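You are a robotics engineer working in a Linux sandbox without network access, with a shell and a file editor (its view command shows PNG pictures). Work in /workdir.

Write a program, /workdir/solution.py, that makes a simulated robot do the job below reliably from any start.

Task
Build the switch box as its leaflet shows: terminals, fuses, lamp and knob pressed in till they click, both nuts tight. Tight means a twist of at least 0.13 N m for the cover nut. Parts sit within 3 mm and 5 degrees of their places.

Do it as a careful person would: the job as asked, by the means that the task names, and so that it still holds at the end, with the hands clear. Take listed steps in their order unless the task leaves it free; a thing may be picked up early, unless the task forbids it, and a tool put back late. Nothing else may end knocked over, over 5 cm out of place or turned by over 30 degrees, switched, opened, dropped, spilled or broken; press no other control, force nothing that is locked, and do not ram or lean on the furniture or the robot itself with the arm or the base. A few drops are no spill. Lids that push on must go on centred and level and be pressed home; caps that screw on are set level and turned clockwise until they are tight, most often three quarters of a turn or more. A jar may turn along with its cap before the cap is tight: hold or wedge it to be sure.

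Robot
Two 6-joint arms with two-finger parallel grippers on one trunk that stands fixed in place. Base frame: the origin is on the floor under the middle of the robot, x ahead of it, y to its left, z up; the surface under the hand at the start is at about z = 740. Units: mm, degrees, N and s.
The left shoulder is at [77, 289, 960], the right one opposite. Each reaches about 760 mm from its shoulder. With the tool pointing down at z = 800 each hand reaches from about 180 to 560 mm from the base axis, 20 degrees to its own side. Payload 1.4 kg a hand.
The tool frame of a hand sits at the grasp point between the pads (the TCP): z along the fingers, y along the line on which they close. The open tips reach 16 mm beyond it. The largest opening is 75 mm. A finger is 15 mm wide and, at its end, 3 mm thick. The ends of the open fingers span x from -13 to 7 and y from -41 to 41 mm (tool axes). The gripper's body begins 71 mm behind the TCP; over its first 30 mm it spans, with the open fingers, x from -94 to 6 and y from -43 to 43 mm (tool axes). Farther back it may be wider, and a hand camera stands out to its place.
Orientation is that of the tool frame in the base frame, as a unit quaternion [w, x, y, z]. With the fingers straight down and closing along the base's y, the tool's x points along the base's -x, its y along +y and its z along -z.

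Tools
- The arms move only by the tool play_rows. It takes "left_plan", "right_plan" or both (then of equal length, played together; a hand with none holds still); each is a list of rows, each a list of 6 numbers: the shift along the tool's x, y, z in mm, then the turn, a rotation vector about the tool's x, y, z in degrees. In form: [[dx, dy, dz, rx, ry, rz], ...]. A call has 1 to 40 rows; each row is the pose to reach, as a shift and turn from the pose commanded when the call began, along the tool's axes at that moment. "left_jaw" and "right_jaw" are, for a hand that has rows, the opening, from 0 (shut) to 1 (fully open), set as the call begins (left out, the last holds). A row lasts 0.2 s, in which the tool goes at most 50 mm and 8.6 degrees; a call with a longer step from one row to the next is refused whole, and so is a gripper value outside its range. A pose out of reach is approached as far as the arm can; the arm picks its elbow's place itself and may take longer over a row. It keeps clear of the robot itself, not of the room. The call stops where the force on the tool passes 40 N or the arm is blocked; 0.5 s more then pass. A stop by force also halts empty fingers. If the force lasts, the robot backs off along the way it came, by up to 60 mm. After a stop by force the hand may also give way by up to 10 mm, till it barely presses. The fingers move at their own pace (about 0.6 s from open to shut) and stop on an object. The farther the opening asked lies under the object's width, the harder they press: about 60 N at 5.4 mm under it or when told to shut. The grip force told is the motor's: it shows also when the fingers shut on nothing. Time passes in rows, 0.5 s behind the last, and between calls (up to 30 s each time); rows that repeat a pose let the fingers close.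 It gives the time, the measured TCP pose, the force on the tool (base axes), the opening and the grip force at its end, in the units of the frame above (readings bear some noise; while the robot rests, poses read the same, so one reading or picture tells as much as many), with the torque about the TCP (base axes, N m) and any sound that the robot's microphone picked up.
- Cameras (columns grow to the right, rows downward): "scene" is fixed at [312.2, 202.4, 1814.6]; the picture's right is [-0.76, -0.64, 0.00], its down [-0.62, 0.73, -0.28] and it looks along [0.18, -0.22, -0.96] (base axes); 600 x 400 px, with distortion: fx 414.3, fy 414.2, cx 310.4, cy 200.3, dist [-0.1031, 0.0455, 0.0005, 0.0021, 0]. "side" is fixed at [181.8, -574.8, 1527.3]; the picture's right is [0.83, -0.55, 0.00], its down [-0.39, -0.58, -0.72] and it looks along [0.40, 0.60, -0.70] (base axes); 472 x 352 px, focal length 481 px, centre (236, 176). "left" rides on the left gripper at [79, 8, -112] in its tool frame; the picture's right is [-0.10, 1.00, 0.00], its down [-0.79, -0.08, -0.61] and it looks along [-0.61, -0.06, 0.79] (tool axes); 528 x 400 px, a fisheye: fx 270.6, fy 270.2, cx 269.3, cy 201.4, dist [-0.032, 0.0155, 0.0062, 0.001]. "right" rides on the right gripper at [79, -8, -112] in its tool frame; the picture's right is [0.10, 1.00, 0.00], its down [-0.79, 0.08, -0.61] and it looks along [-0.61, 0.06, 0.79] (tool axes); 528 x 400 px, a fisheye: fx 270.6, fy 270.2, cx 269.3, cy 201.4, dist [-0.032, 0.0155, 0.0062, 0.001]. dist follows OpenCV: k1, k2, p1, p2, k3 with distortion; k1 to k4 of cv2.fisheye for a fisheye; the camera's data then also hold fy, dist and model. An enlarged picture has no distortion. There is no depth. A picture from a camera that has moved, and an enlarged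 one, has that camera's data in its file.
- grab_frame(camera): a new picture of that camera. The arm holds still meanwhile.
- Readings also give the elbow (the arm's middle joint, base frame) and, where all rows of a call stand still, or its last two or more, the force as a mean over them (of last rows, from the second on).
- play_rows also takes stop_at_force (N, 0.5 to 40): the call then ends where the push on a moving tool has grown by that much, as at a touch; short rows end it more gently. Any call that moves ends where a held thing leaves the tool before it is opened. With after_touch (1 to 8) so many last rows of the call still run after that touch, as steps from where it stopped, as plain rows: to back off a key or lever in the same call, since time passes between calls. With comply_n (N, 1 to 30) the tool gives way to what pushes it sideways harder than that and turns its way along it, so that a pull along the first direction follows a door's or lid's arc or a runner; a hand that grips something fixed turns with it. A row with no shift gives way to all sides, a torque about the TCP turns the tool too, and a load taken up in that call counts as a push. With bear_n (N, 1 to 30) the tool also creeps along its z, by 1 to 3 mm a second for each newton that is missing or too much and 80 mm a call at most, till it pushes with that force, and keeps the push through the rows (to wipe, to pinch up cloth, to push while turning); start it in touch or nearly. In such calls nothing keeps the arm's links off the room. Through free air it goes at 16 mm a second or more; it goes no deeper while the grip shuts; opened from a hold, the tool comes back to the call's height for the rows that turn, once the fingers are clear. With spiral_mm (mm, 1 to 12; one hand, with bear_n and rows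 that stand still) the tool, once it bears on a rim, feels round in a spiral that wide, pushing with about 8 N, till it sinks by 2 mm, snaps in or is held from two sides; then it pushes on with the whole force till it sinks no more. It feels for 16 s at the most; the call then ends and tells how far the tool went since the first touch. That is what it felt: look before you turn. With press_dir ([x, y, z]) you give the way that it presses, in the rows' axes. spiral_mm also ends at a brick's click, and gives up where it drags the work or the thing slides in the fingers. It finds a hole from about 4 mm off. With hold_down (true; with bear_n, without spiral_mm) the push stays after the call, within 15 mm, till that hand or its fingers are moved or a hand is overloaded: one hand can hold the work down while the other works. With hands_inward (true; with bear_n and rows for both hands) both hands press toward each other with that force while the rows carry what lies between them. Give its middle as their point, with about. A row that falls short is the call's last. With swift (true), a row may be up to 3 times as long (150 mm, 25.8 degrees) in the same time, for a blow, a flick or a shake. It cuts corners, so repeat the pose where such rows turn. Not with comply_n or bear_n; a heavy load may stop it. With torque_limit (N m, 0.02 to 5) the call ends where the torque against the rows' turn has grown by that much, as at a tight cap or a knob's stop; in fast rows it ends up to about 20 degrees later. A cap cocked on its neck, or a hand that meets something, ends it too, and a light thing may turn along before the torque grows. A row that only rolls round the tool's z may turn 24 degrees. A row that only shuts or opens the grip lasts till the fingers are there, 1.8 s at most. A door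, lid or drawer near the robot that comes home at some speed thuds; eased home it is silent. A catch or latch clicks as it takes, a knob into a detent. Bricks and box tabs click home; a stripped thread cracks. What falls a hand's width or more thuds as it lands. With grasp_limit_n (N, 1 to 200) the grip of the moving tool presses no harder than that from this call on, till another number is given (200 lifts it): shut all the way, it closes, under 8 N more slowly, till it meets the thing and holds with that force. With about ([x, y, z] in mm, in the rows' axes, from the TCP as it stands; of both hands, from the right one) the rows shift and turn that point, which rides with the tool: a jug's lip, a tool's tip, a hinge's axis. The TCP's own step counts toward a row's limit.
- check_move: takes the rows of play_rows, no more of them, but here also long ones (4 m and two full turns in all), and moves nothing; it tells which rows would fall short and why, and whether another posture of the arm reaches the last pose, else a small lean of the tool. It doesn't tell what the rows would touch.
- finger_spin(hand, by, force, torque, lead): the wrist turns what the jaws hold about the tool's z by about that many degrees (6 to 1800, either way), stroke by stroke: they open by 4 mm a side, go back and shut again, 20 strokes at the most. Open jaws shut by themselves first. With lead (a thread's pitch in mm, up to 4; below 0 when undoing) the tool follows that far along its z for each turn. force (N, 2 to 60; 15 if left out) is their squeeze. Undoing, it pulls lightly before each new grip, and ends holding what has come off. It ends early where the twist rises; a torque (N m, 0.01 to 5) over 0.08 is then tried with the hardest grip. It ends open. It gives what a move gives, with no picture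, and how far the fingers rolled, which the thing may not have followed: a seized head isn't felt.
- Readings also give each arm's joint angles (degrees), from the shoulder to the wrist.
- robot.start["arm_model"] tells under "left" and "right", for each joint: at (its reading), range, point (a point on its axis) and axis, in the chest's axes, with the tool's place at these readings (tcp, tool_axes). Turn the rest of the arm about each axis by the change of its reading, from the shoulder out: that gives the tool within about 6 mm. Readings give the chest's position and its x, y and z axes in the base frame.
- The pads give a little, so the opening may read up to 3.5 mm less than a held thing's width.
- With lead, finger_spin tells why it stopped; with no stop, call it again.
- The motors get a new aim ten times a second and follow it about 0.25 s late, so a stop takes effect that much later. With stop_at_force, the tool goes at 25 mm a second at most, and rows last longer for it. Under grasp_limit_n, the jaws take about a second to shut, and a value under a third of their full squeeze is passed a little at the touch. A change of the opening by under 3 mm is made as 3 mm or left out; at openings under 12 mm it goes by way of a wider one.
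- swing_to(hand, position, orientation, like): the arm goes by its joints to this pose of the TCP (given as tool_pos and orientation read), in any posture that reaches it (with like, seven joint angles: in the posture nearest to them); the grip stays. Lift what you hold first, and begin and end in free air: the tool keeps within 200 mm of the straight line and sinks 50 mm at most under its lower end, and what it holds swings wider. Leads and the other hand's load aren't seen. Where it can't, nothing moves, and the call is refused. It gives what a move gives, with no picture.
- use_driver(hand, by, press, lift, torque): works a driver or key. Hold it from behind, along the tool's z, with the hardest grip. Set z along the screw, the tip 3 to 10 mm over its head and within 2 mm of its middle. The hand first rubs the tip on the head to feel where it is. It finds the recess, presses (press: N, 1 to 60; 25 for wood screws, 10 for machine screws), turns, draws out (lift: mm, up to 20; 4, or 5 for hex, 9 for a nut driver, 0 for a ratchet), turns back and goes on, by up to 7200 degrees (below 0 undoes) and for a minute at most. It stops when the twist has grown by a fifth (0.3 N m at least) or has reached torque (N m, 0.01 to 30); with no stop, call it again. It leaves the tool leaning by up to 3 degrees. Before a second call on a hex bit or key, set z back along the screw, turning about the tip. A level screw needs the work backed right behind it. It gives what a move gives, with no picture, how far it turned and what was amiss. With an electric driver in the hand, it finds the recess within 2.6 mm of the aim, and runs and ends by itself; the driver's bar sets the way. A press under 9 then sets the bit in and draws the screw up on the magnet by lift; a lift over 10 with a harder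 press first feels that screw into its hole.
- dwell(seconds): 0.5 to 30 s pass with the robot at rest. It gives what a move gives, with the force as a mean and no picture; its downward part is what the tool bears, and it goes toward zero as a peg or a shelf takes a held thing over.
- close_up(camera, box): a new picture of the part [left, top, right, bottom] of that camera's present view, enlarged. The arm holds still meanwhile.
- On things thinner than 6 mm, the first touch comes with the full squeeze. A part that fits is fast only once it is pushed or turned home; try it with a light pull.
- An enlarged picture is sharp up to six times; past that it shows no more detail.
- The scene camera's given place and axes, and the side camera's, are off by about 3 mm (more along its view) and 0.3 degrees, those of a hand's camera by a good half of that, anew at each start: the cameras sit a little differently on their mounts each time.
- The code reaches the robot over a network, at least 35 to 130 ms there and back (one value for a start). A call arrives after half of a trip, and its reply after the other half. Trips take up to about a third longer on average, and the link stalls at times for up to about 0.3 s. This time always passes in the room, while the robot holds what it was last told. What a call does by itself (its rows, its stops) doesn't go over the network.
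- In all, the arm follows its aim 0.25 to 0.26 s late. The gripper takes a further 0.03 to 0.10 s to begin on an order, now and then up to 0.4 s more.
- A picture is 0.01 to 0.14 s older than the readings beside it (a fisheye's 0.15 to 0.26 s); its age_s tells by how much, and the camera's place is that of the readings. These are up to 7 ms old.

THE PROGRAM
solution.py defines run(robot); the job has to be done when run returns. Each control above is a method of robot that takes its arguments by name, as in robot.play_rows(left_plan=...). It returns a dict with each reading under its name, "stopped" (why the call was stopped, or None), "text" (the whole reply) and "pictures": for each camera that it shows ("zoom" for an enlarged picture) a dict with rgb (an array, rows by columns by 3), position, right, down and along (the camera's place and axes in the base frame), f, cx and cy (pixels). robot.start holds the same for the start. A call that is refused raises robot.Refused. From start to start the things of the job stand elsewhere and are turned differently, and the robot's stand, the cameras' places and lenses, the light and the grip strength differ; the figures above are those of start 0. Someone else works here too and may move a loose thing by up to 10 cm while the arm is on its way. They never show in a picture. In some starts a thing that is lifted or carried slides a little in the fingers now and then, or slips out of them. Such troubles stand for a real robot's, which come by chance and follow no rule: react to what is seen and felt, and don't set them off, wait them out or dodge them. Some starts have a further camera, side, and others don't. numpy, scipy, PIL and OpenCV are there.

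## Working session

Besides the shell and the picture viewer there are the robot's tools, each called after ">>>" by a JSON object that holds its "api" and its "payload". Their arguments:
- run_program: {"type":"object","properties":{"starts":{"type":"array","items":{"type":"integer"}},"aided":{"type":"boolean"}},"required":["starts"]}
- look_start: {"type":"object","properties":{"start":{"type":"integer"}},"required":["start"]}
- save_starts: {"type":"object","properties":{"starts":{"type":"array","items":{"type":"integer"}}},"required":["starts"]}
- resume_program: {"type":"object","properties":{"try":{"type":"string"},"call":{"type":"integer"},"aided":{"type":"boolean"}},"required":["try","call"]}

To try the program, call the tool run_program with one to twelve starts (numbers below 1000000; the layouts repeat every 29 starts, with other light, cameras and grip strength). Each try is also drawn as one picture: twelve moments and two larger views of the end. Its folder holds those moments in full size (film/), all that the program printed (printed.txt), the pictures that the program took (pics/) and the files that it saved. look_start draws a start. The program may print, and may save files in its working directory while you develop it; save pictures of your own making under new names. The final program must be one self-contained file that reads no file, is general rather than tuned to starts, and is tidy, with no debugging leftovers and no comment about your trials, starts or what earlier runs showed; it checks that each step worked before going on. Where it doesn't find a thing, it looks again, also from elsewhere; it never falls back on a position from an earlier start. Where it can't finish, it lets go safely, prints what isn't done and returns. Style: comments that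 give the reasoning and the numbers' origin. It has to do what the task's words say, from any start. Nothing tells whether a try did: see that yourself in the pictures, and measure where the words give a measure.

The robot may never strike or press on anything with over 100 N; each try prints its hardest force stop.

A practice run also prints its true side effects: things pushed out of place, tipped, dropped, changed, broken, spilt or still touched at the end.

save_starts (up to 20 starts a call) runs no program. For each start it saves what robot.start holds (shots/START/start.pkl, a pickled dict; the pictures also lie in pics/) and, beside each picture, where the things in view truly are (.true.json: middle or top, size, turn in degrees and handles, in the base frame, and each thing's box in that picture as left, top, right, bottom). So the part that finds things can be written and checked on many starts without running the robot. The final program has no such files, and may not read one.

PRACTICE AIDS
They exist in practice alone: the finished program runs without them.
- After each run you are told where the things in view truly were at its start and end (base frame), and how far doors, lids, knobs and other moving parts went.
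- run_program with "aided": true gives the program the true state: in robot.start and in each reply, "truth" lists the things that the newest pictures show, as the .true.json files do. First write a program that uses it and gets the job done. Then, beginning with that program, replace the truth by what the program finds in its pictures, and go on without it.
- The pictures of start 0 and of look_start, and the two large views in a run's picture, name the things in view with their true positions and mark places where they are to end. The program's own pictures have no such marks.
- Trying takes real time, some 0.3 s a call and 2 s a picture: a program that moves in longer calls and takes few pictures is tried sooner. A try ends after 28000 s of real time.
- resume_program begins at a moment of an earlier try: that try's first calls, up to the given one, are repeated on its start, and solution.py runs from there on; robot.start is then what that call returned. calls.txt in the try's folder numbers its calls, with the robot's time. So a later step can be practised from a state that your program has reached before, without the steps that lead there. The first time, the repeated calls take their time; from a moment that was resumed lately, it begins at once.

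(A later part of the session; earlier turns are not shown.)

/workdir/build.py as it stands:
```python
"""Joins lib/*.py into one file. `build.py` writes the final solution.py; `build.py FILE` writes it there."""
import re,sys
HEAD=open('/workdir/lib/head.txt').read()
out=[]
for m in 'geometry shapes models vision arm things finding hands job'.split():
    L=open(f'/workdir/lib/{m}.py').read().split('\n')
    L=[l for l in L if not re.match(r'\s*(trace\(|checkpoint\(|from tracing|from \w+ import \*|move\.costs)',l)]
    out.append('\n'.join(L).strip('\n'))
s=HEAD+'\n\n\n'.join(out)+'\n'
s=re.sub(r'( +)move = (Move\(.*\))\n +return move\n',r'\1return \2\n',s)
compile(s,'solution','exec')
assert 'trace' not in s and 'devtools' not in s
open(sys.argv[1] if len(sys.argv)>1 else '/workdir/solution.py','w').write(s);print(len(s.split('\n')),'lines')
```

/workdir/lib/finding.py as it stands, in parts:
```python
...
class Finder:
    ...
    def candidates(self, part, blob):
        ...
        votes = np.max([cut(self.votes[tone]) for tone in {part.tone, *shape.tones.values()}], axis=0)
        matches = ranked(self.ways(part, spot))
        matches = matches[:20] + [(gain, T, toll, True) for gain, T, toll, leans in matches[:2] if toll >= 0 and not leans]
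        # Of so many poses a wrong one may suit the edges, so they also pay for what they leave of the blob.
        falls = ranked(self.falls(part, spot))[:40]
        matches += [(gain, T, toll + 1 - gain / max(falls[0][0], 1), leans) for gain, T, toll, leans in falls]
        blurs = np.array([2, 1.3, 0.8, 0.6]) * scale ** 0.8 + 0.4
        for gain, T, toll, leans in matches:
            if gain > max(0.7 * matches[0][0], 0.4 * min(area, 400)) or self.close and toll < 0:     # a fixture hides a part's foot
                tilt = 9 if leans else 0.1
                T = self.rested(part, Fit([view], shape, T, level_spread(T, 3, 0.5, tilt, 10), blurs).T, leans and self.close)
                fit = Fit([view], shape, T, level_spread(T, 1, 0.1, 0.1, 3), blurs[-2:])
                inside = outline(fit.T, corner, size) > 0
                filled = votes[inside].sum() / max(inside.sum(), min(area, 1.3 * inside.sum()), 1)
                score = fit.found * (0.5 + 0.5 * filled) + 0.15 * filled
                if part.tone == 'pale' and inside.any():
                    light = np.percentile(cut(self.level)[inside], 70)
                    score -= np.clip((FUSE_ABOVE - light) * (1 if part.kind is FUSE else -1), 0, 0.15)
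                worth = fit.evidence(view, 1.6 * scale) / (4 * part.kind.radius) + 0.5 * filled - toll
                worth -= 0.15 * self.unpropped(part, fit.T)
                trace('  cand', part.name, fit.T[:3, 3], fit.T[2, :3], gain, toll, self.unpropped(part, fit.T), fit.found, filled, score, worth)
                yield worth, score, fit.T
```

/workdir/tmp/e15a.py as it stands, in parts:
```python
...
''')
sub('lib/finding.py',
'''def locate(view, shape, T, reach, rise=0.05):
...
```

View /workdir/tmp/m.png

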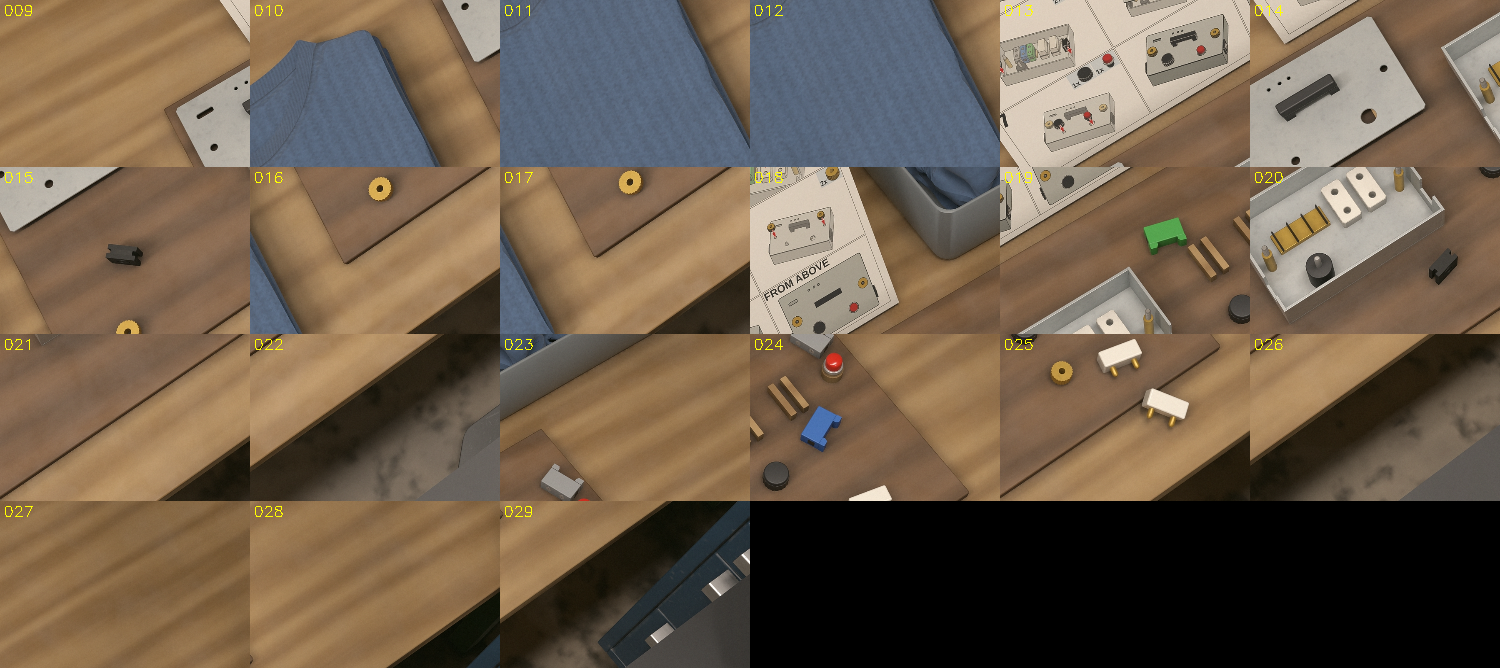

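```bash
cd /workdir; python3 - <<'E'
s=open('lib/finding.py').read()
s=s.replace("""            if gain > max(0.7 * matches[0][0], 0.4 * min(area, 400)) or self.close and toll < 0:     # a fixture hides a part's foot
""","""            sunk = self.close and toll < 0      # from the side, a fixture hides the foot of a part that stands in it
            if sunk or gain > max(0.7 * matches[0][0], 0.4 * min(area, 400)):
""")
s=s.replace("score = fit.found * (0.5 + 0.5 * filled) + 0.15 * filled\n","score = fit.found * (0.5 + 0.5 * filled) + 0.15 * filled + 0.1 * sunk\n")
open('lib/finding.py','w').write(s)
E
python3 tmp/f5.py -t runs/071*/data/001.pkl; rm -rf snap; cp -r lib snap; cp runs/055_start246/solution.py solution.py; cat lib/hands.py
```

```text
071/001 seek pilot lam 2s [556.0, -225.0, 768.0] 0 err [ 3.  1. -0.] 0 
from finding import *

# ----------------------------------------------------------------------------------------------------
# What the hands do
# ----------------------------------------------------------------------------------------------------

PARKED = np.array([50, -15, 98, 80, 0, 0.0])     # the left arm's joints beside the board, out of the cameras' way
PADS = (TIP - 5) * Z                            # about where the pads hold a part
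LIGHT_GRIP, HARDEST_GRIP = 15, 200              # limits in N; the fingers slip on a nut at about 0.006 N m for each N
STEADY_PUSH, CLICK_FORCES = 8, (14, 20, 25, 30, 35)     # N; with friction, the last reads close to the robot's stop at 40
PITCH, NUT_ROOM = 1.0, 9.0                      # an M6 thread; how much the fingers open to go back
TIGHTENING = 0.2                                # N m: half as much again as the task asks


class Mishap(Exception):
    """A step did not go as meant; the bench has to be looked at anew."""


class Hand:
    """An arm at the bench, and the part that it holds."""

    def __init__(self, arm, bench):
        self.arm, self.bench, self.parked = arm, bench, PARKED * [SIDE[arm.hand], 1, 1, 1, 1, 1]
        # The part, its pose in the tool's frame, its width, and the tool's pose when it took the part.
        self.part, self.grip, self.width, self.taken_at = None, None, 0, None

    # Going about

    def clearance(self, T, opening):
        gaps = self.bench.gripper_clearance(T, [opening], self.part)
        if self.part:
            gaps += self.bench.clearance(apply(T @ self.grip, self.part.kind.shape.skin), self.part)
        return min(gaps)

    def travel(self, q, opening=None):
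        """Goes to the joints q through free air, the shoulder raising the arm on the way as far as is needed."""
        arm = self.arm
        if not arm.aim_known:
            arm.swing(arm.q)
        wide = max(arm.opening, opening or 0)
        enough = min(20, *(self.clearance(arm.tool(end), wide) - 1 for end in (arm.q, q)))
        for bump in (0, 3, 6, 10, 15, 22, 30):
            n = int(max((np.abs(q - arm.q) / [3.5, 3.5, 3.5, 5, 5, 6]).max(), bump / 1.5)) + 2
            share = (1 - np.cos(np.pi * np.arange(1, n + 1) / n)) / 2
            path = arm.q + np.outer(share, q - arm.q) - np.outer(np.sin(np.pi * share) ** 0.6 * bump, np.eye(6)[1])
            path[-1] = q
            if all(self.clearance(arm.tool(step), wide) > enough for step in path):
                break
        arm.follow(path, opening)

    def hover(self, T, opening=None):
        self.travel(self.arm.joints(self.arm.lifted(T, LIFT)), opening)

    def park(self):
        if np.abs(self.arm.q - self.parked).max() > 8:
            self.travel(self.parked)
        self.arm.aim_known = False      # when the robot stops the other arm, it resets this one's aim too

    # Looking

    def look(self, points, but=None, margin=0):
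        """A picture of these points in which the hand's load and all things but one count as screens."""
        view = self.arm.look(points, margin)
        view.screens += [(part.kind.shape, part.T, 1.0) for part in self.bench.parts
                         if part is not but and part is not self.part and part.T is not None
                         and view.inside(view.project(part.T[:3, 3]), -150 - 10 * part.kind.radius)]
        if self.part and self.part is not but:
            view.screens.append((self.part.kind.shape, self.arm.tool() @ self.grip, 2.5))
        return view

    def sight(self, spot):
        """Learns where the tool and the box truly are from what shows of the box round a spot."""
        arm = self.arm
        shape, T = self.bench.landmark()
        eye, points = arm.camera()[:3, 3], apply(T, shape.points)
        # A cover in the hand hides all but the box's near wall, so that has to show from end to end.
        for cone, doubt in ((48, 0), (60, 3)) if self.part is self.bench.cover else ((30, 0), (42, 3)):
            view = self.look(np.vstack([points[angle(points - eye, spot - eye) < cone], spot]), margin=50)
            view.screens = [screen for screen in view.screens if screen[0] is not shape]
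            view.screens += [] if shape is BOX else [(BOX, self.bench.box, 0.5)]
            seen = arm.learn(view, shape, T, play=self.bench.doubt + doubt)
            if seen is not None:
                self.bench.move_box(T, seen)
                trace('box', untwist(inv(self.bench.board) @ self.bench.box))
                return
        raise Mishap('the %s hand does not find the box' % arm.hand)

    def viewpoints(self, spot, distances):
        """The joints at which the camera sees a spot past the open fingers, from one of these distances."""
        arm, poses = self.arm, []
        for yaw, lean, far in itertools.product(range(-120, 121, 20), range(-10, 51, 10), distances):
            T = pointing((0, 0, 0), yaw, lean)
            T = shift(spot - apply(T @ arm.mount, unit((0, -0.3, 1)) * far)) @ T
            if joint_room(ik(arm.hand, T)) > 7 and trunk_room(T) > 0 and T[2, 3] > BOARD_TOP + 115 and T[0, 3] < spot[0] + 40:
                poses.append(T)
        return np.reshape([arm.joints(T) for T in poses], (-1, 6))

    def calibrate(self):
        """Learns the arm's errors from its own fingers and from views of the box in very different postures."""
        arm, joints = self.arm, self.viewpoints(apply(self.bench.box, 30 * Z), (230, 280))
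        apart, found = 1000 - np.abs(joints[:, 3:] - [40, 0, 0]).sum(axis=1), 0
        for _ in range(9):
            q = joints[apart.argmax()]
            apart = np.minimum(apart, norm((joints - q) * [2, 2, 1, 1, 1.5, 0.5]))
            self.travel(q, FULL_OPENING)
            if not found:
                view = arm.look(apply(arm.tool(), [(0, y, z) for y in (-55, 55) for z in (-15, 20)]))
                view.screens = []
                arm.learn(view, gripper_shape(arm.opening), np.eye(4), on_hand=True)
            view = self.look(apply(self.bench.box, BOX.corners), margin=0 if found else 150)
            found += arm.learn(view, BOX, self.bench.box) is not None
            if found == 5:
                return True
        return found > 1

    def slant(self, spot, q):
        """How many degrees off straight above the camera sees a spot from, at the joints q."""
        return angle(self.arm.camera(q)[:3, 3] - spot, Z)

    def vantages(self, spot, distances, slants):
        """For each slant, the joints from which the camera sees a spot most nearly so."""
        joints = self.viewpoints(spot, distances)
        return [min(joints, default=self.arm.q, key=lambda q: abs(self.slant(spot, q) - slant) + 0.1 * abs(q[5]))
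                for slant in slants]

    def look_over(self, spot, radius):
        """A picture of all that is round a spot."""
        self.travel(*self.vantages(spot, (300, 340), [0]), FULL_OPENING)
        return self.look(spot + np.array([rot(Z * a) @ X * radius for a in range(0, 360, 45)]))

    def refit(self, part, starts, deviations):
        """The fit to a new picture of a part that should lie near one of these poses, the first by preference."""
        shape, fits = part.kind.shape, []
        view = self.look(apply(starts[0], shape.corners), part, 30)
        view.screens += [(BOX, self.bench.box, 0.5), (FIXTURES, self.bench.board, 0.3)]
        scale = view.f / norm((view.T - starts[0])[:3, 3])
        for T in starts:
            spread = level_spread(T, *deviations)
            tries = [T] + search(view, shape, T, 2.5 * max(deviations[:2]) * scale, (-8, 0, 8), 3)
            fits += [Fit([view], shape, start, spread, prior=T) for start in tries]
            for fit in fits[-len(tries):]:
                fit.worth = fit.evidence(view, 1.6 * scale) * (1 if T is starts[0] else 0.85) - 0.15 * fit.strain
        fit = max(fits, key=lambda fit: fit.worth)
        trace('refit', part.name, fit.count, fit.found, fit.strain, fit.T[:3, 3], (fit.T - starts[0])[:3, 3], rvec(fit.T @ inv(starts[0])), np.array([f.worth for f in fits]), view=view, items=[(shape, fit.T)])
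        return fit

    def holding(self):
        """Whether the fingers stand as they should on the part. The pads give by about 1 mm."""
        return abs(self.arm.opening + 1 - self.width) < 3

    def check_grip(self):
        """Measures how the part sits in the fingers. The pads square it; it can shift only in their plane."""
        arm, shape = self.arm, self.part.kind.shape
        if not self.holding():
            raise Mishap('the %s is not in the fingers' % self.part.name)
        view = self.look(apply(arm.tool() @ self.grip, shape.corners), self.part, 40)
        view.screens.append((BOX, self.bench.box, 0.5))
        scale = view.f / norm((view.T - arm.tool() @ self.grip)[:3, 3])

        def best(swings, doubt, reach):
            spread = spread_in(inv(self.grip) @ shift(PADS), (3, 0.5, 3, 1, doubt, 1))
            priors = [arm.tool() @ turn(Y * swing, PADS) @ self.grip for swing in swings]
            fits = [Fit([view], shape, start, spread, prior=T) for T in priors for start in [T] + search(view, shape, T, reach, count=2)]
            return max(((fit.evidence(view, 1.6 * scale) - 0.15 * fit.strain, fit) for fit in fits), key=lambda pair: pair[0])
        # An outline tells a swing badly from a shift, and the part has seldom swung.
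        (worth, fit), (slid_worth, slid) = best((0,), 1.5, 30), best(range(-30, 31, 10), 6, 90)
        # Among many poses a wrong one may fit passably, so a big slide has to fit much better.
        fit = slid if slid_worth > 1.15 * abs(worth) + 3 and slid.found > 0.5 else fit
        trace('grip', self.part.name, arm.opening, fit.count, fit.found, fit.strain, untwist(shift(-PADS) @ inv(arm.tool()) @ fit.T @ inv(self.grip) @ shift(PADS)), view=view, items=[(shape, fit.T)])
        if fit.count < 30:      # the box's wall hides the part
            return
        if fit.found < 0.35:
            raise Mishap('the %s does not sit in the fingers as it should' % self.part.name)
        self.grip = inv(arm.tool()) @ fit.T

    # Taking and leaving

    def reachable(self, T, opening, part, leeway):
        """Whether the tool can be at T to hold the part. Its clearance has a margin, which `leeway` takes back."""
        ground, fixed, _ = self.bench.gripper_clearance(T, [opening], part)
        return self.arm.room(T) > 0 and min(ground, fixed) > -leeway

    def approach(self, part, tool, opening):
        """Hovers over a tool pose and looks at the part again. Returns that pose put right, or None if it is far off."""
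        kind, lies = part.kind, part.T
        self.hover(tool, opening)
        # From above, a small part looks much the same when it is turned over, end for end.
        flipped = [] if kind is COVER else [lies @ turn(180 * X)]
        fit = self.refit(part, [lies] + flipped, (4, 1.5, 0.7 if angle(kind.up(lies), Z) < 1 else 4, 6))
        if fit.found < 0.42:
            self.bench.ghosts.append((kind, lies[:3, 3]))
            raise Mishap('the %s is not where it was' % part.name)
        part.T = kind.nearest_twin(fit.T, lies)
        change = untwist(inv(lies) @ part.T)
        return part.T @ inv(lies) @ tool if norm(change[:3]) < 9 and norm(change[3:]) < 12 else None

    def shove(self, part, start, end):
        """Pushes a part along with the fingertips."""
        T = self.approach(part, start, SHOVE_OPENING)
        if T is not None:
            aside = shift((T - start)[:3, 3] * [1, 1, 0])
            part.misses, part.shoves = 0, part.shoves + 1
            self.arm.go(aside @ start, 30)
            self.arm.go(aside @ end, 30)
            trace('shoved', self.arm.miss(aside @ end), self.arm.force)
            self.rise()

    def pick(self, part, move):
        """Takes a part. Returns False, with its pose put right, if it does not lie as the move needs it."""
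        arm, kind = self.arm, part.kind
        opening = min(move.width + move.room, FULL_OPENING)
        T = self.approach(part, move.start @ move.grasp, opening)
        if T is None:
            return False
        part.misses += 1
        above = arm.lifted(T, apply(part.T, kind.shape.corners)[:, 2].max() - apply(T, TIP * Z)[2] + 7)
        arm.go(above)
        arm.settle(above, TIP * Z, (min(1.5, move.room / 6), 4, 2, 2), 3)
        arm.go(T, 25)
        arm.settle(T, TIP * Z, (2, 2, 2.5, 2.5), 2)
        miss = arm.miss(T, TIP * Z)
        trace('at grasp', miss)
        if norm(miss[:3]) > 6:
            raise Mishap('the fingers meet something at the %s' % part.name)
        # The pads centre and square the part; what the tool misses in their plane stays.
        off = untwist(shift(-PADS) @ inv(arm.tool()) @ T @ shift(PADS)) * [1, 0, 1, 0, 1, 0]
        self.grip, self.width = shift(PADS) @ twist(off) @ shift(-PADS) @ inv(move.grasp), move.width
        arm.jaws(0, grasp_limit_n=HARDEST_GRIP)
        trace('shut', arm.opening, arm.squeeze)
        if not (self.holding() and self.comes_up(kind.weight)):
            arm.load = 0, None
            self.relax()
            arm.jaws(opening)
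            raise Mishap('the fingers do not get the %s' % part.name)
        self.part, self.taken_at, part.T, part.misses = part, T, None, 0
        arm.go(arm.lifted(T, LIFT), 50)
        return True

    def comes_up(self, weight):
        """Whether a short lift, which pulls with a few N at most, shows that the fingers have caught nothing fixed."""
        arm = self.arm
        arm.load, raised = (weight, self.grip[:3, 3]), arm.lifted(arm.tool(), 25)
        arm.go(raised, 50, rests=1)
        trace('comes up', arm.miss(raised), arm.force)
        return arm.miss(raised)[2] < 15

    def rise(self):
        self.arm.go(self.arm.lifted(self.arm.tool(), LIFT), 50)

    def relax(self):
        self.arm.ramp(self.arm.slack_aim(), int(np.abs(self.arm.aim - self.arm.q).max() / 5) + 1)

    def release(self):
        """Takes the strain off the arm, opens the fingers as far as there is room and draws them straight up."""
        arm, part = self.arm, self.part
        arm.load = 0, None
        self.relax()
        roomy = (room for room in RELEASE_ROOM if min(self.bench.gripper_clearance(arm.tool(), [self.width + room], part)) > 1)
        arm.jaws(self.width + next(roomy, RELEASE_ROOM[-1]), grasp_limit_n=HARDEST_GRIP)
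        self.part = None
        self.rise()

    def placing(self, end, tilts):
        """The tool's pose for putting the part, as it is held now, at `end`, with the first tilt that leaves room."""
        corners = self.part.kind.shape.corners
        for leeway, tilt in itertools.product((1, 3.5), tilts):
            T = end @ inv(self.grip) @ turn(Y * tilt, self.grip[:3, 3])
            T = shift(Z * (apply(end, corners)[:, 2].min() - apply(T @ self.grip, corners)[:, 2].min())) @ T
            if self.reachable(T, self.width, self.part, leeway):
                return T
        raise Mishap('the %s has slid too far in the fingers' % self.part.name)
< truncated lines 273-291 >
...arn(self.look(apply(move.end, 2 * part.kind.shape.corners)), FIXTURES, self.bench.board, play=0.7)
        above = arm.raised(T, foot, 5) if not move.nested else shift(Z * 14) @ T
        arm.go(above)
        arm.settle(above, foot, (1.2, 3, 2, 2) if move.nested else (5, 3, 2, 5), 3)
        if move.nested:
            arm.go(shift(-Z * 2) @ T, 20)
        else:
            arm.play(arm.lowering(2.5 - arm.miss(T, foot)[2], foot))
        miss = arm.miss(T, foot)
        trace('laid', miss, arm.force)
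        self.release()
        part.T = shift(-miss[:3] * [1, 1, 0]) @ move.end

    def put_back(self):
        """Sets the part down where it was taken, however it sits in the fingers now."""
        points = apply(self.taken_at @ self.grip, self.part.kind.shape.skin)
        T = shift(Z * max(0, (self.bench.floor(points, self.part) - points[:, 2]).max() - 1)) @ self.taken_at
        self.hover(T)
        self.arm.go(T, 30)
        self.release()

    def withdraw(self):
        """Leaves off whatever was going on, with the fingers empty, and parks."""
        arm = self.arm
        if not self.part:
            arm.load, self.width = (0, None), arm.opening
        # A stop may come just as the fingers shut on something, and that must not be carried off unawares.
        caught = not self.part and arm.told_to_shut and arm.opening > 3
        if caught or self.part and (self.part.seated or arm.opening < 5):
            self.release()
        elif self.clearance(arm.tool(), arm.opening) < 20:
            self.relax()
            self.rise()
        if self.part:
            self.put_back()
        self.park()

    # Seating

    def land(self, seat, end, aside):
        """Lines the part up over `end` (box's frame), a little aside, and lowers it past the first touch.

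        Returns the tool's pose when the part is home and the part's foot in the tool's frame, or None if the arm
        would not stand where it should."""
        arm, bench = self.arm, self.bench

        def poised():
            foot = apply(self.grip, self.part.kind.foot)
            return arm.raised(bench.box @ shift(aside + Z * seat.entry) @ end @ inv(self.grip), foot, seat.gap), foot
        for _ in range(3):
            self.sight((bench.box @ end)[:3, 3])
            if norm(arm.miss(*poised())[:3]) < 6:
                break
            arm.go(poised()[0])
        self.check_grip()
        above, foot = poised()
        if norm(arm.miss(above, foot)[3:]) > 8 or arm.settle(above, foot, seat.within, 7) > 2.5:
            return None
        arm.play(arm.lowering(seat.gap + 7 - arm.miss(above, foot)[2], foot))
        bench.doubt = 2.0
        trace('landed', aside, arm.miss(bench.box @ end @ inv(self.grip), foot), arm.force, arm.q)
        return bench.box @ shift(aside) @ end @ inv(self.grip), foot

    def press(self, home, point, force, height=0.0):
        """Presses down toward a height over the pose `home`. Returns the height that a point of the tool gets to."""
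        self.arm.ramp(self.arm.pressing(shift(Z * height) @ home, point, force), 3)
        trace('press', force, self.arm.miss(home, point), self.arm.force, self.arm.sounds)
        return FLEX * force - self.arm.miss(home, point)[2]

    def back_off(self, seat, home, foot, more=0):
        """Draws the part up off its seat so gently that one that has caught keeps the hand down. Returns its height."""
        self.relax()
        self.arm.go(self.arm.raised(shift(Z * seat.entry) @ home, foot, seat.gap + more), 25)
        trace('backed off', -self.arm.miss(home, foot)[2], self.arm.force, self.arm.sounds)
        return -self.arm.miss(home, foot)[2]

    def asides(self, seat, end):
        """How far aside to try the part, in turn. A picture errs most along the line of sight."""
        if seat.tight is not None:
            return [0.5 * k * seat.tight for k in (0, 1, -1, 0, 2, -2, 3, -3, 1, -1)]
        along = 1.5 * unit((end - end @ inv(self.grip) @ self.arm.mount)[:3, 3] * [1, 1, 0])
        steps = [(0, 0), (1, 0), (-1, 0), (0, 1), (0, -1), (0, 0), (2, 0), (1, 1), (-1, -1), (1, -1), (-1, 1), (-2, 0)]
        return steps @ np.array([along, np.cross(Z, along)])

    def enter(self, seat, end):
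        """Gets the part started on its seat, trying a little to each side in turn, and slides it as far as it goes."""
        arm, landing, deep, asides = self.arm, None, seat.entry - 1.8, self.asides(seat, end)
        for _ in range(len(asides)):
            if not landing:
                self.carry(self.bench.box @ end)
            arm.sounds.clear()
            landing = self.land(seat, end, asides[0])
            if not landing:
                self.rise()
                continue
            (home, foot), asides = landing, asides[1:]
            height = -arm.miss(home, foot)[2]
            # A chamfer may need a push to guide the part in.
            for force in (2, 7) if seat.fastening == 'click' else (2,):
                if height > deep:
                    height = self.press(home, foot, force, seat.entry - 2)
            if height > deep or norm(arm.miss(home, foot)[:2]) > 5:
                height = self.back_off(seat, home, foot)
            if height < deep:
                if height > seat.loose + 3:
                    arm.go(shift(Z * seat.loose) @ home, 25)
                    trace('slid', arm.miss(home, foot), arm.force)
                # If a steady push does not take a part down to its catch, it stands beside its seat.
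                if (seat.fastening != 'click' or self.press(home, foot, STEADY_PUSH) < seat.loose or self.clicked()
                        or self.back_off(seat, home, foot) < deep):
                    return home, foot
        raise Mishap('the %s does not go in' % self.part.name)

    def press_home(self, seat, home, point):
        """Presses a part home; one that is to click, harder and harder till it does."""
        if seat.fastening != 'click':
            self.press(home, point, 5)
            return
        pushing = False
        for force in itertools.takewhile(lambda _: not self.clicked(), CLICK_FORCES):
            try:
                if not pushing:
                    self.press(home, point, STEADY_PUSH)
                pushing = True
                if not self.clicked():
                    self.arm.pulse(force - STEADY_PUSH, point)
                    trace('press', force, self.arm.miss(home, point), self.arm.force, self.arm.sounds)
            except Blocked:
                pushing = False     # the robot ends a hard push by itself, which may well have been enough
                trace('press', force, 'BLOCKED', self.arm.sounds)

    def clicked(self):
        return any('snap' in sound for sound in self.arm.sounds)

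    def insert(self, seat, move):
        """Puts the part on its seat, presses it home and leaves it there."""
        part, end = self.part, inv(self.bench.box) @ move.end
        if seat.fastening == 'thread':
            end = seat.T @ turn(Z * np.mean(self.stroke_ends(seat, move)))
        home, foot = self.enter(seat, end)
        part.T, part.seated = self.bench.box @ end, True
        move.end = part.T
        self.press_home(seat, home, foot)
        part.fast = seat.fastening == 'push' or seat.fastening == 'click' and self.clicked()
        # A part that has not clicked may stand askew and would fall over, so it is better taken anew.
        # After the robot's own stops, the hand's aim may be several mm off.
        if seat.fastening == 'click' and not part.fast and part.stops < 2 and self.back_off(seat, home, foot, 8) > seat.entry:
            part.T, part.seated, part.stops = None, False, part.stops + 1
            raise Mishap('the %s does not click' % part.name)
        self.release()

    def inspect(self, part, seat, move, repeat):
        """Looks how a seated part stands, from where the hand seated it or from other sides. Returns its height."""
        spot = part.T[:3, 3]
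        joints = [self.arm.joints(self.arm.lifted(frame(move.end[:3, :3], spot) @ move.grasp, LIFT))]
        # From straight above, a picture hardly tells the height.
        joints = joints * int(self.slant(spot, joints[0]) > 22) + self.vantages(spot, (200, 240), (40, 25))
        for q in np.roll(joints, -(repeat // 3), axis=0):
            if np.abs(q - self.arm.q).max() > 12:
                self.travel(q)
            part.seated = part.kind is not COVER        # the cover is not to be checked against itself
            try:
                self.sight(part.T[:3, 3])
            except Mishap:
                continue
            finally:
                part.seated = True
            home = part.kind.nearest_twin(self.bench.box @ seat.T, part.T)
            # One picture can't tell a height from a shift toward the camera; but the seat leaves little room to shift.
            fit = self.refit(part, [shift(Z * share * seat.entry) @ home for share in (0, 0.5)], (0.3, 3, 0.7, 1.5))
            off = untwist(inv(home) @ fit.T)
            trace('INSPECT', part.name, off, fit.found)
            if fit.found > 0.35 and norm(off[:2]) < 3:
                # The cover's holes have some play on the studs, about as much as a picture errs.
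                part.T = home @ twist(off * [0.5, 0.5, 0, 0, 0, 0.5 * (not part.kind.round)])
                return off[2]
        part.seated = part.fast = False
        raise Mishap('the %s is not on its seat' % part.name)

    def push(self, part, seat, T, height):
        """Presses a part home that stands `height` mm over its seat, with the shut fingers at about the pose T."""
        arm = self.arm
        self.hover(T, 0)
        self.sight(part.T[:3, 3])
        home = shift(apply(part.T, part.kind.crown) - apply(T, TIP_EDGE)) @ T
        above = arm.raised(shift(Z * max(height, 0)) @ home, TIP_EDGE, 5)
        arm.go(above)
        arm.settle(above, TIP_EDGE, (1.2, 3, 3, 5), 4)
        arm.sounds.clear()
        arm.play(arm.lowering(9 - arm.miss(above, TIP_EDGE)[2], TIP_EDGE))
        self.bench.doubt = 2.0
        self.press_home(seat, home, TIP_EDGE)
        self.relax()
        self.rise()
        part.fast = part.fast or seat.fastening == 'push' or self.clicked()

    # Screwing

    def stroke_ends(self, seat, move):
        """The nut's yaws between which the arm can follow it, held by the move's grasp, and keep clear."""
        T = self.bench.box @ seat.T
        start, span = (value[0] for value in strokes(self.arm, T, move.grasp[None]))
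        ends = []
        for sense in (1, -1):
            yaws = start - span / 2 + sense * np.arange(0, min(span / 2 - 3, 81), 8)
            clear = itertools.takewhile(lambda yaw: self.reachable(T @ turn(Z * yaw) @ move.grasp, move.width + NUT_ROOM, move.part, 1.5), yaws)
            ends.append([yaws[0], *clear][-1])
        return ends

    def screw(self, nut, seat, move, height):
        """Turns a nut down that stands `height` mm over its seat, and tightens it.

        It is run down by a grip so light that the fingers slip on it before the box would turn along."""
        arm, bench = self.arm, self.bench
        first, last = self.stroke_ends(seat, move)
        foot, opening, bias = apply(inv(move.grasp), NUT.foot), move.width + NUT_ROOM, np.zeros(3)
        if first - last < 30:
            raise Mishap('there is no room to turn the nut')

        def pose(yaw, offset=(0, 0, 0)):
            return shift(offset) @ bench.box @ shift(Z * (max(height, 0) + 0.5)) @ seat.T @ turn(Z * yaw) @ move.grasp

        def sweep(start, end, step, offset=np.zeros(3)):
            share = np.linspace(0, 1, int(abs(end - start) / step) + 3)[1:]
            share = share / 2 + (1 - np.cos(np.pi * share)) / 4
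            return [arm.joints(pose(start + (end - start) * s, offset * s)) for s in share]
        height, self.width = min(height - 0.5, seat.loose), move.width
        self.hover(pose(first), opening)
        self.sight(nut.T[:3, 3])
        arm.go(pose(first, Z * 14))
        arm.settle(pose(first, Z * 14), foot, (1.5, 4, 2, 5), 3)
        arm.go(pose(first), 25)
        for count in itertools.count(1):
            if norm(arm.miss(pose(first), foot)[:3]) > 3:
                arm.settle(pose(first), foot, (2, 2, 3, 8), 3)
            bench.doubt = 2.0
            if height > 0.3:
                arm.load = -5, foot
                arm.follow([arm.q] * 4 + sweep(first, last, 12), 0, rests=2, swift=True, grasp_limit_n=LIGHT_GRIP)
                trace('stroke', count, height, arm.miss(pose(last), foot), arm.torque, arm.force, arm.opening, arm.squeeze)
                # Fingers that slip round the nut also slide down it.
                height = min(height, 0 if height < 2 and arm.miss(pose(last), foot)[2] > 6 else np.inf)
            else:
                stop = self.tighten(nut, move, first - last)
                if stop is not None:
                    # One stop may have another cause; a tight nut stops a second stroke too, as it begins.
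                    nut.fast, nut.stops = nut.stops > 0 and stop < 25, nut.stops + 1
                    self.release()
                    return
                self.part, arm.load = None, (0, None)
                self.relax()
            held, arm.load = self.holding(), (0, None)
            height -= PITCH * (first - last) / 360
            # The quick way back ends a little off, and always alike.
            arm.follow([arm.q] * 2 + sweep(last, first, 16, bias), opening, swift=True)
            bias = np.clip(bias + 0.4 * arm.miss(pose(first), foot)[:3], -5, 5)
            trace('back', arm.miss(pose(first), foot), bias)
            if not held:
                raise Mishap('the fingers miss the nut')
            if height < -1:
                self.rise()
                return
            if count % 5 == 0 or height <= 0.3:
                self.sight(nut.T[:3, 3])

    def tighten(self, nut, move, span):
        """One slow stroke with the hardest grip, pressing so that the box stays. Returns where it stops, if it does."""
        arm, foot = self.arm, apply(inv(move.grasp), NUT.foot)
        arm.jaws(0, grasp_limit_n=HARDEST_GRIP)
        if not self.holding():
            raise Mishap('the fingers miss the nut')
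        self.part, self.grip, start = nut, inv(move.grasp), arm.tool()
        arm.load = -12, foot
        arm.follow([arm.q], rests=1)
        try:
            arm.follow([arm.joints(turn(-Z * degrees, apply(start, foot)) @ start) for degrees in np.arange(4, span, 4)],
                       torque_limit=TIGHTENING)
        except Blocked as stop:
            trace('tighten stop', stop, arm.torque, arm.force, arm.squeeze, arm.miss(start, foot), arm.sounds)
            if 'torque' not in str(stop) or not self.holding():
                raise
            return arm.miss(start)[5]
        trace('tighten free', arm.torque, arm.force, arm.squeeze, arm.miss(start, foot), arm.sounds)
        return None
```

>>> {"api": "resume_program", "payload": {"try": "070_start309", "call": 182}}

```text
start 309: the program ran to its end; ended at 756 s after 169 calls; force stops 0; side effects: none; picture: runs/072_start309/film.png
truly, at the start (base frame, mm): cable grommet middle [465.0, 306.0, 765.0], turned 140.0 degrees; cable grommet middle [423.0, 7.0, 765.0], turned 14.0 degrees; cover panel middle [606.0, 295.0, 776.0], turned -90.0 degrees; grey terminal middle [602.0, -231.0, 759.0], turned 109.0 degrees; blue terminal middle [506.0, -172.0, 759.0], turned 24.0 degrees; green terminal middle [605.0, -82.0, 759.0], turned -16.0 degrees; fuse carrier middle [404.0, -161.0, 761.0], turned 165.0 degrees; cover nut middle [399.0, 337.0, 759.0], turned -19.0 degrees; fuse carrier middle [340.0, -166.0, 755.0], turned 180.0 degrees; cover nut middle [427.0, -102.0, 759.0], turned -84.0 degrees; pilot lamp middle [556.0, -225.0, 768.0], turned 90.0 degrees; fluted knob middle [488.0, -100.0, 760.0], turned 90.0 degrees; switch box middle [521.0, 70.0, 781.0], turned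 -90.0 degrees; assembly board middle [521.0, 70.0, 752.0], turned -90.0 degrees
truly, at the end (base frame, mm): cable grommet middle [465.0, 306.0, 765.0], turned 139.0 degrees; cable grommet middle [423.0, 7.0, 765.0], turned 14.0 degrees; cover panel middle [606.0, 295.0, 776.0], turned -90.0 degrees; grey terminal middle [537.0, 120.0, 771.0], turned -90.0 degrees; blue terminal middle [537.0, 103.0, 771.0], turned -90.0 degrees; green terminal middle [537.0, 86.0, 771.0], turned 91.0 degrees; fuse carrier middle [404.0, -161.0, 761.0], turned 165.0 degrees; cover nut middle [399.0, 337.0, 759.0], turned -19.0 degrees; fuse carrier middle [340.0, -166.0, 754.0], turned -180.0 degrees; cover nut middle [427.0, -102.0, 759.0], turned -84.0 degrees; pilot lamp middle [556.0, -225.0, 768.0], turned 90.0 degrees; fluted knob middle [488.0, -100.0, 760.0], turned 90.0 degrees; ear defenders middle [100.0, -800.0, 1001.0], turned 170.0 degrees; safety goggles middle [-100.0, -700.0, 997.0], turned -170.0 degrees; top tool cabinet drawer middle [-100.0, -667.0, 872.0], slid to 0.0 (shut 0.0, open 375.0); folded work shirt middle [490.0, 596.0, 769.0], turned -89.0 degrees
truly, parts that move: top tool cabinet drawer slides from 0 (shut) to 375 (open) mm: 0 at the start, 0 to 0 on the way, 0 at the end
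[546.93 -79.63 759.  ]
grey terminal: the grey terminal is not where it was
grey terminal: stopped in row 6 (left hand): the held thing left the tool; the commanded pose is now the measured one
True
```

```bash
cd /workdir; python3 build.py && cp solution.py good/v7.py; rm -rf lib_ctx20; cp -r lib lib_ctx20; diff good/v6.py good/v7.py; wc solution.py; grep -n "trace\|open(\|devtools\|checkpoint" solution.py; python3 -m pyflakes solution.py 2>&1 | head
```

```text
2458 lines
1523,1524c1523,1524
<     def __init__(self, view, bench, parts):
<         self.view, self.bench, self.parts, self.sightings = view, bench, list(parts), {}
---
>     def __init__(self, view, bench, parts, close=False):
>         self.view, self.bench, self.parts, self.close, self.sightings = view, bench, list(parts), close, {}
1603c1603
<             if norm((T[:3, 3] - spot)[:2] / [2, 1]) < 15:
---
>             if norm((T[:3, 3] - spot)[:2] / [2, 1]) < (35 if self.close else 15):
1606,1607c1606,1616
<     def rested(self, part, T):
<         """T, shifted along the line of sight till the part rests on what is under it. A slight tilt is dropped."""
---
>     def falls(self, part, spot):
>         """More such groups, 20 degrees apart, for a close view: a fallen part may lean any way on what is beside it."""
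>         if self.close and min(self.bench.clearance(spot[None] + 6 * Z, part)[1:]) < 22:
>             for tilt, yaws in itertools.product(range(10, 180, 20), np.split(np.arange(0, 360, 15), 4)):
>                 for roll in np.arange(0, 360 / len(part.kind.twins), 20 / np.sin(np.radians(tilt))):
>                     yield 0.06, True, [shift(spot + 12 * Z) @ turn(Z * yaw) @ turn(X * tilt) @ turn(Z * roll) for yaw in yaws]
> 
>     def rested(self, part, T, perched):
>         """T, shifted along the line of sight till the part rests on what is under it. A slight tilt is dropped.
> 
>         A level part rests on what is under its middle, unless it is `perched` on what is under its ends."""
1614c1623
<             floor = self.bench.floor(T[None, :3, 3] if level else skin, part)
---
>             floor = self.bench.floor(T[None, :3, 3] if level and not perched else skin, part)
1651a1661,1664
> 
>         def ranked(groups):
>             bests = [(*max(map(match, poses), key=lambda m: m[0]), toll, leans) for toll, leans, poses in groups]
>             return sorted(bests, key=lambda m: -m[0] * (1 - 2 * m[2]))
1653,1654c1666
<         matches = [(*max(map(match, poses), key=lambda m: m[0]), toll, leans) for toll, leans, poses in self.ways(part, spot)]
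<         matches.sort(key=lambda m: -m[0] * (1 - 2 * m[2]))
---
>         matches = ranked(self.ways(part, spot))
1655a1668,1670
>         # Of so many poses a wrong one may suit the edges, so they also pay for what they leave of the blob.
>         falls = ranked(self.falls(part, spot))[:40]
>         matches += [(gain, T, toll + 1 - gain / max(falls[0][0], 1), leans) for gain, T, toll, leans in falls]
1658c1673,1674
<             if gain > max(0.7 * matches[0][0], 0.4 * min(area, 400)):
---
>             sunk = self.close and toll < 0      # from the side, a fixture hides the foot of a part that stands in it
>             if sunk or gain > max(0.7 * matches[0][0], 0.4 * min(area, 400)):
1660c1676
<                 T = self.rested(part, Fit([view], shape, T, level_spread(T, 3, 0.5, tilt, 10), blurs).T)
---
>                 T = self.rested(part, Fit([view], shape, T, level_spread(T, 3, 0.5, tilt, 10), blurs).T, leans and self.close)
1664c1680
<                 score = fit.found * (0.5 + 0.5 * filled) + 0.15 * filled
---
>                 score = fit.found * (0.5 + 0.5 * filled) + 0.15 * filled + 0.1 * sunk
2297c2313
<     def find_missing(self, view, spot, ghosts=()):
---
>     def find_missing(self, view, spot, ghosts=(), close=False):
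2304c2320
<         Finder(view, bench, [part for part in self.missing() if part is not bench.cover]).find(ghosts)
---
>         Finder(view, bench, [part for part in self.missing() if part is not bench.cover], close).find(ghosts)
2326c2342
<                 self.find_missing(self.use(list(self.hands)[int(spot[1] < 0)]).look_over(spot, 125), spot)
---
>                 self.find_missing(self.use(list(self.hands)[int(spot[1] < 0)]).look_over(spot, 125), spot, close=True)
  2457  17458 130722 solution.py
python3.13: No module named pyflakes
```

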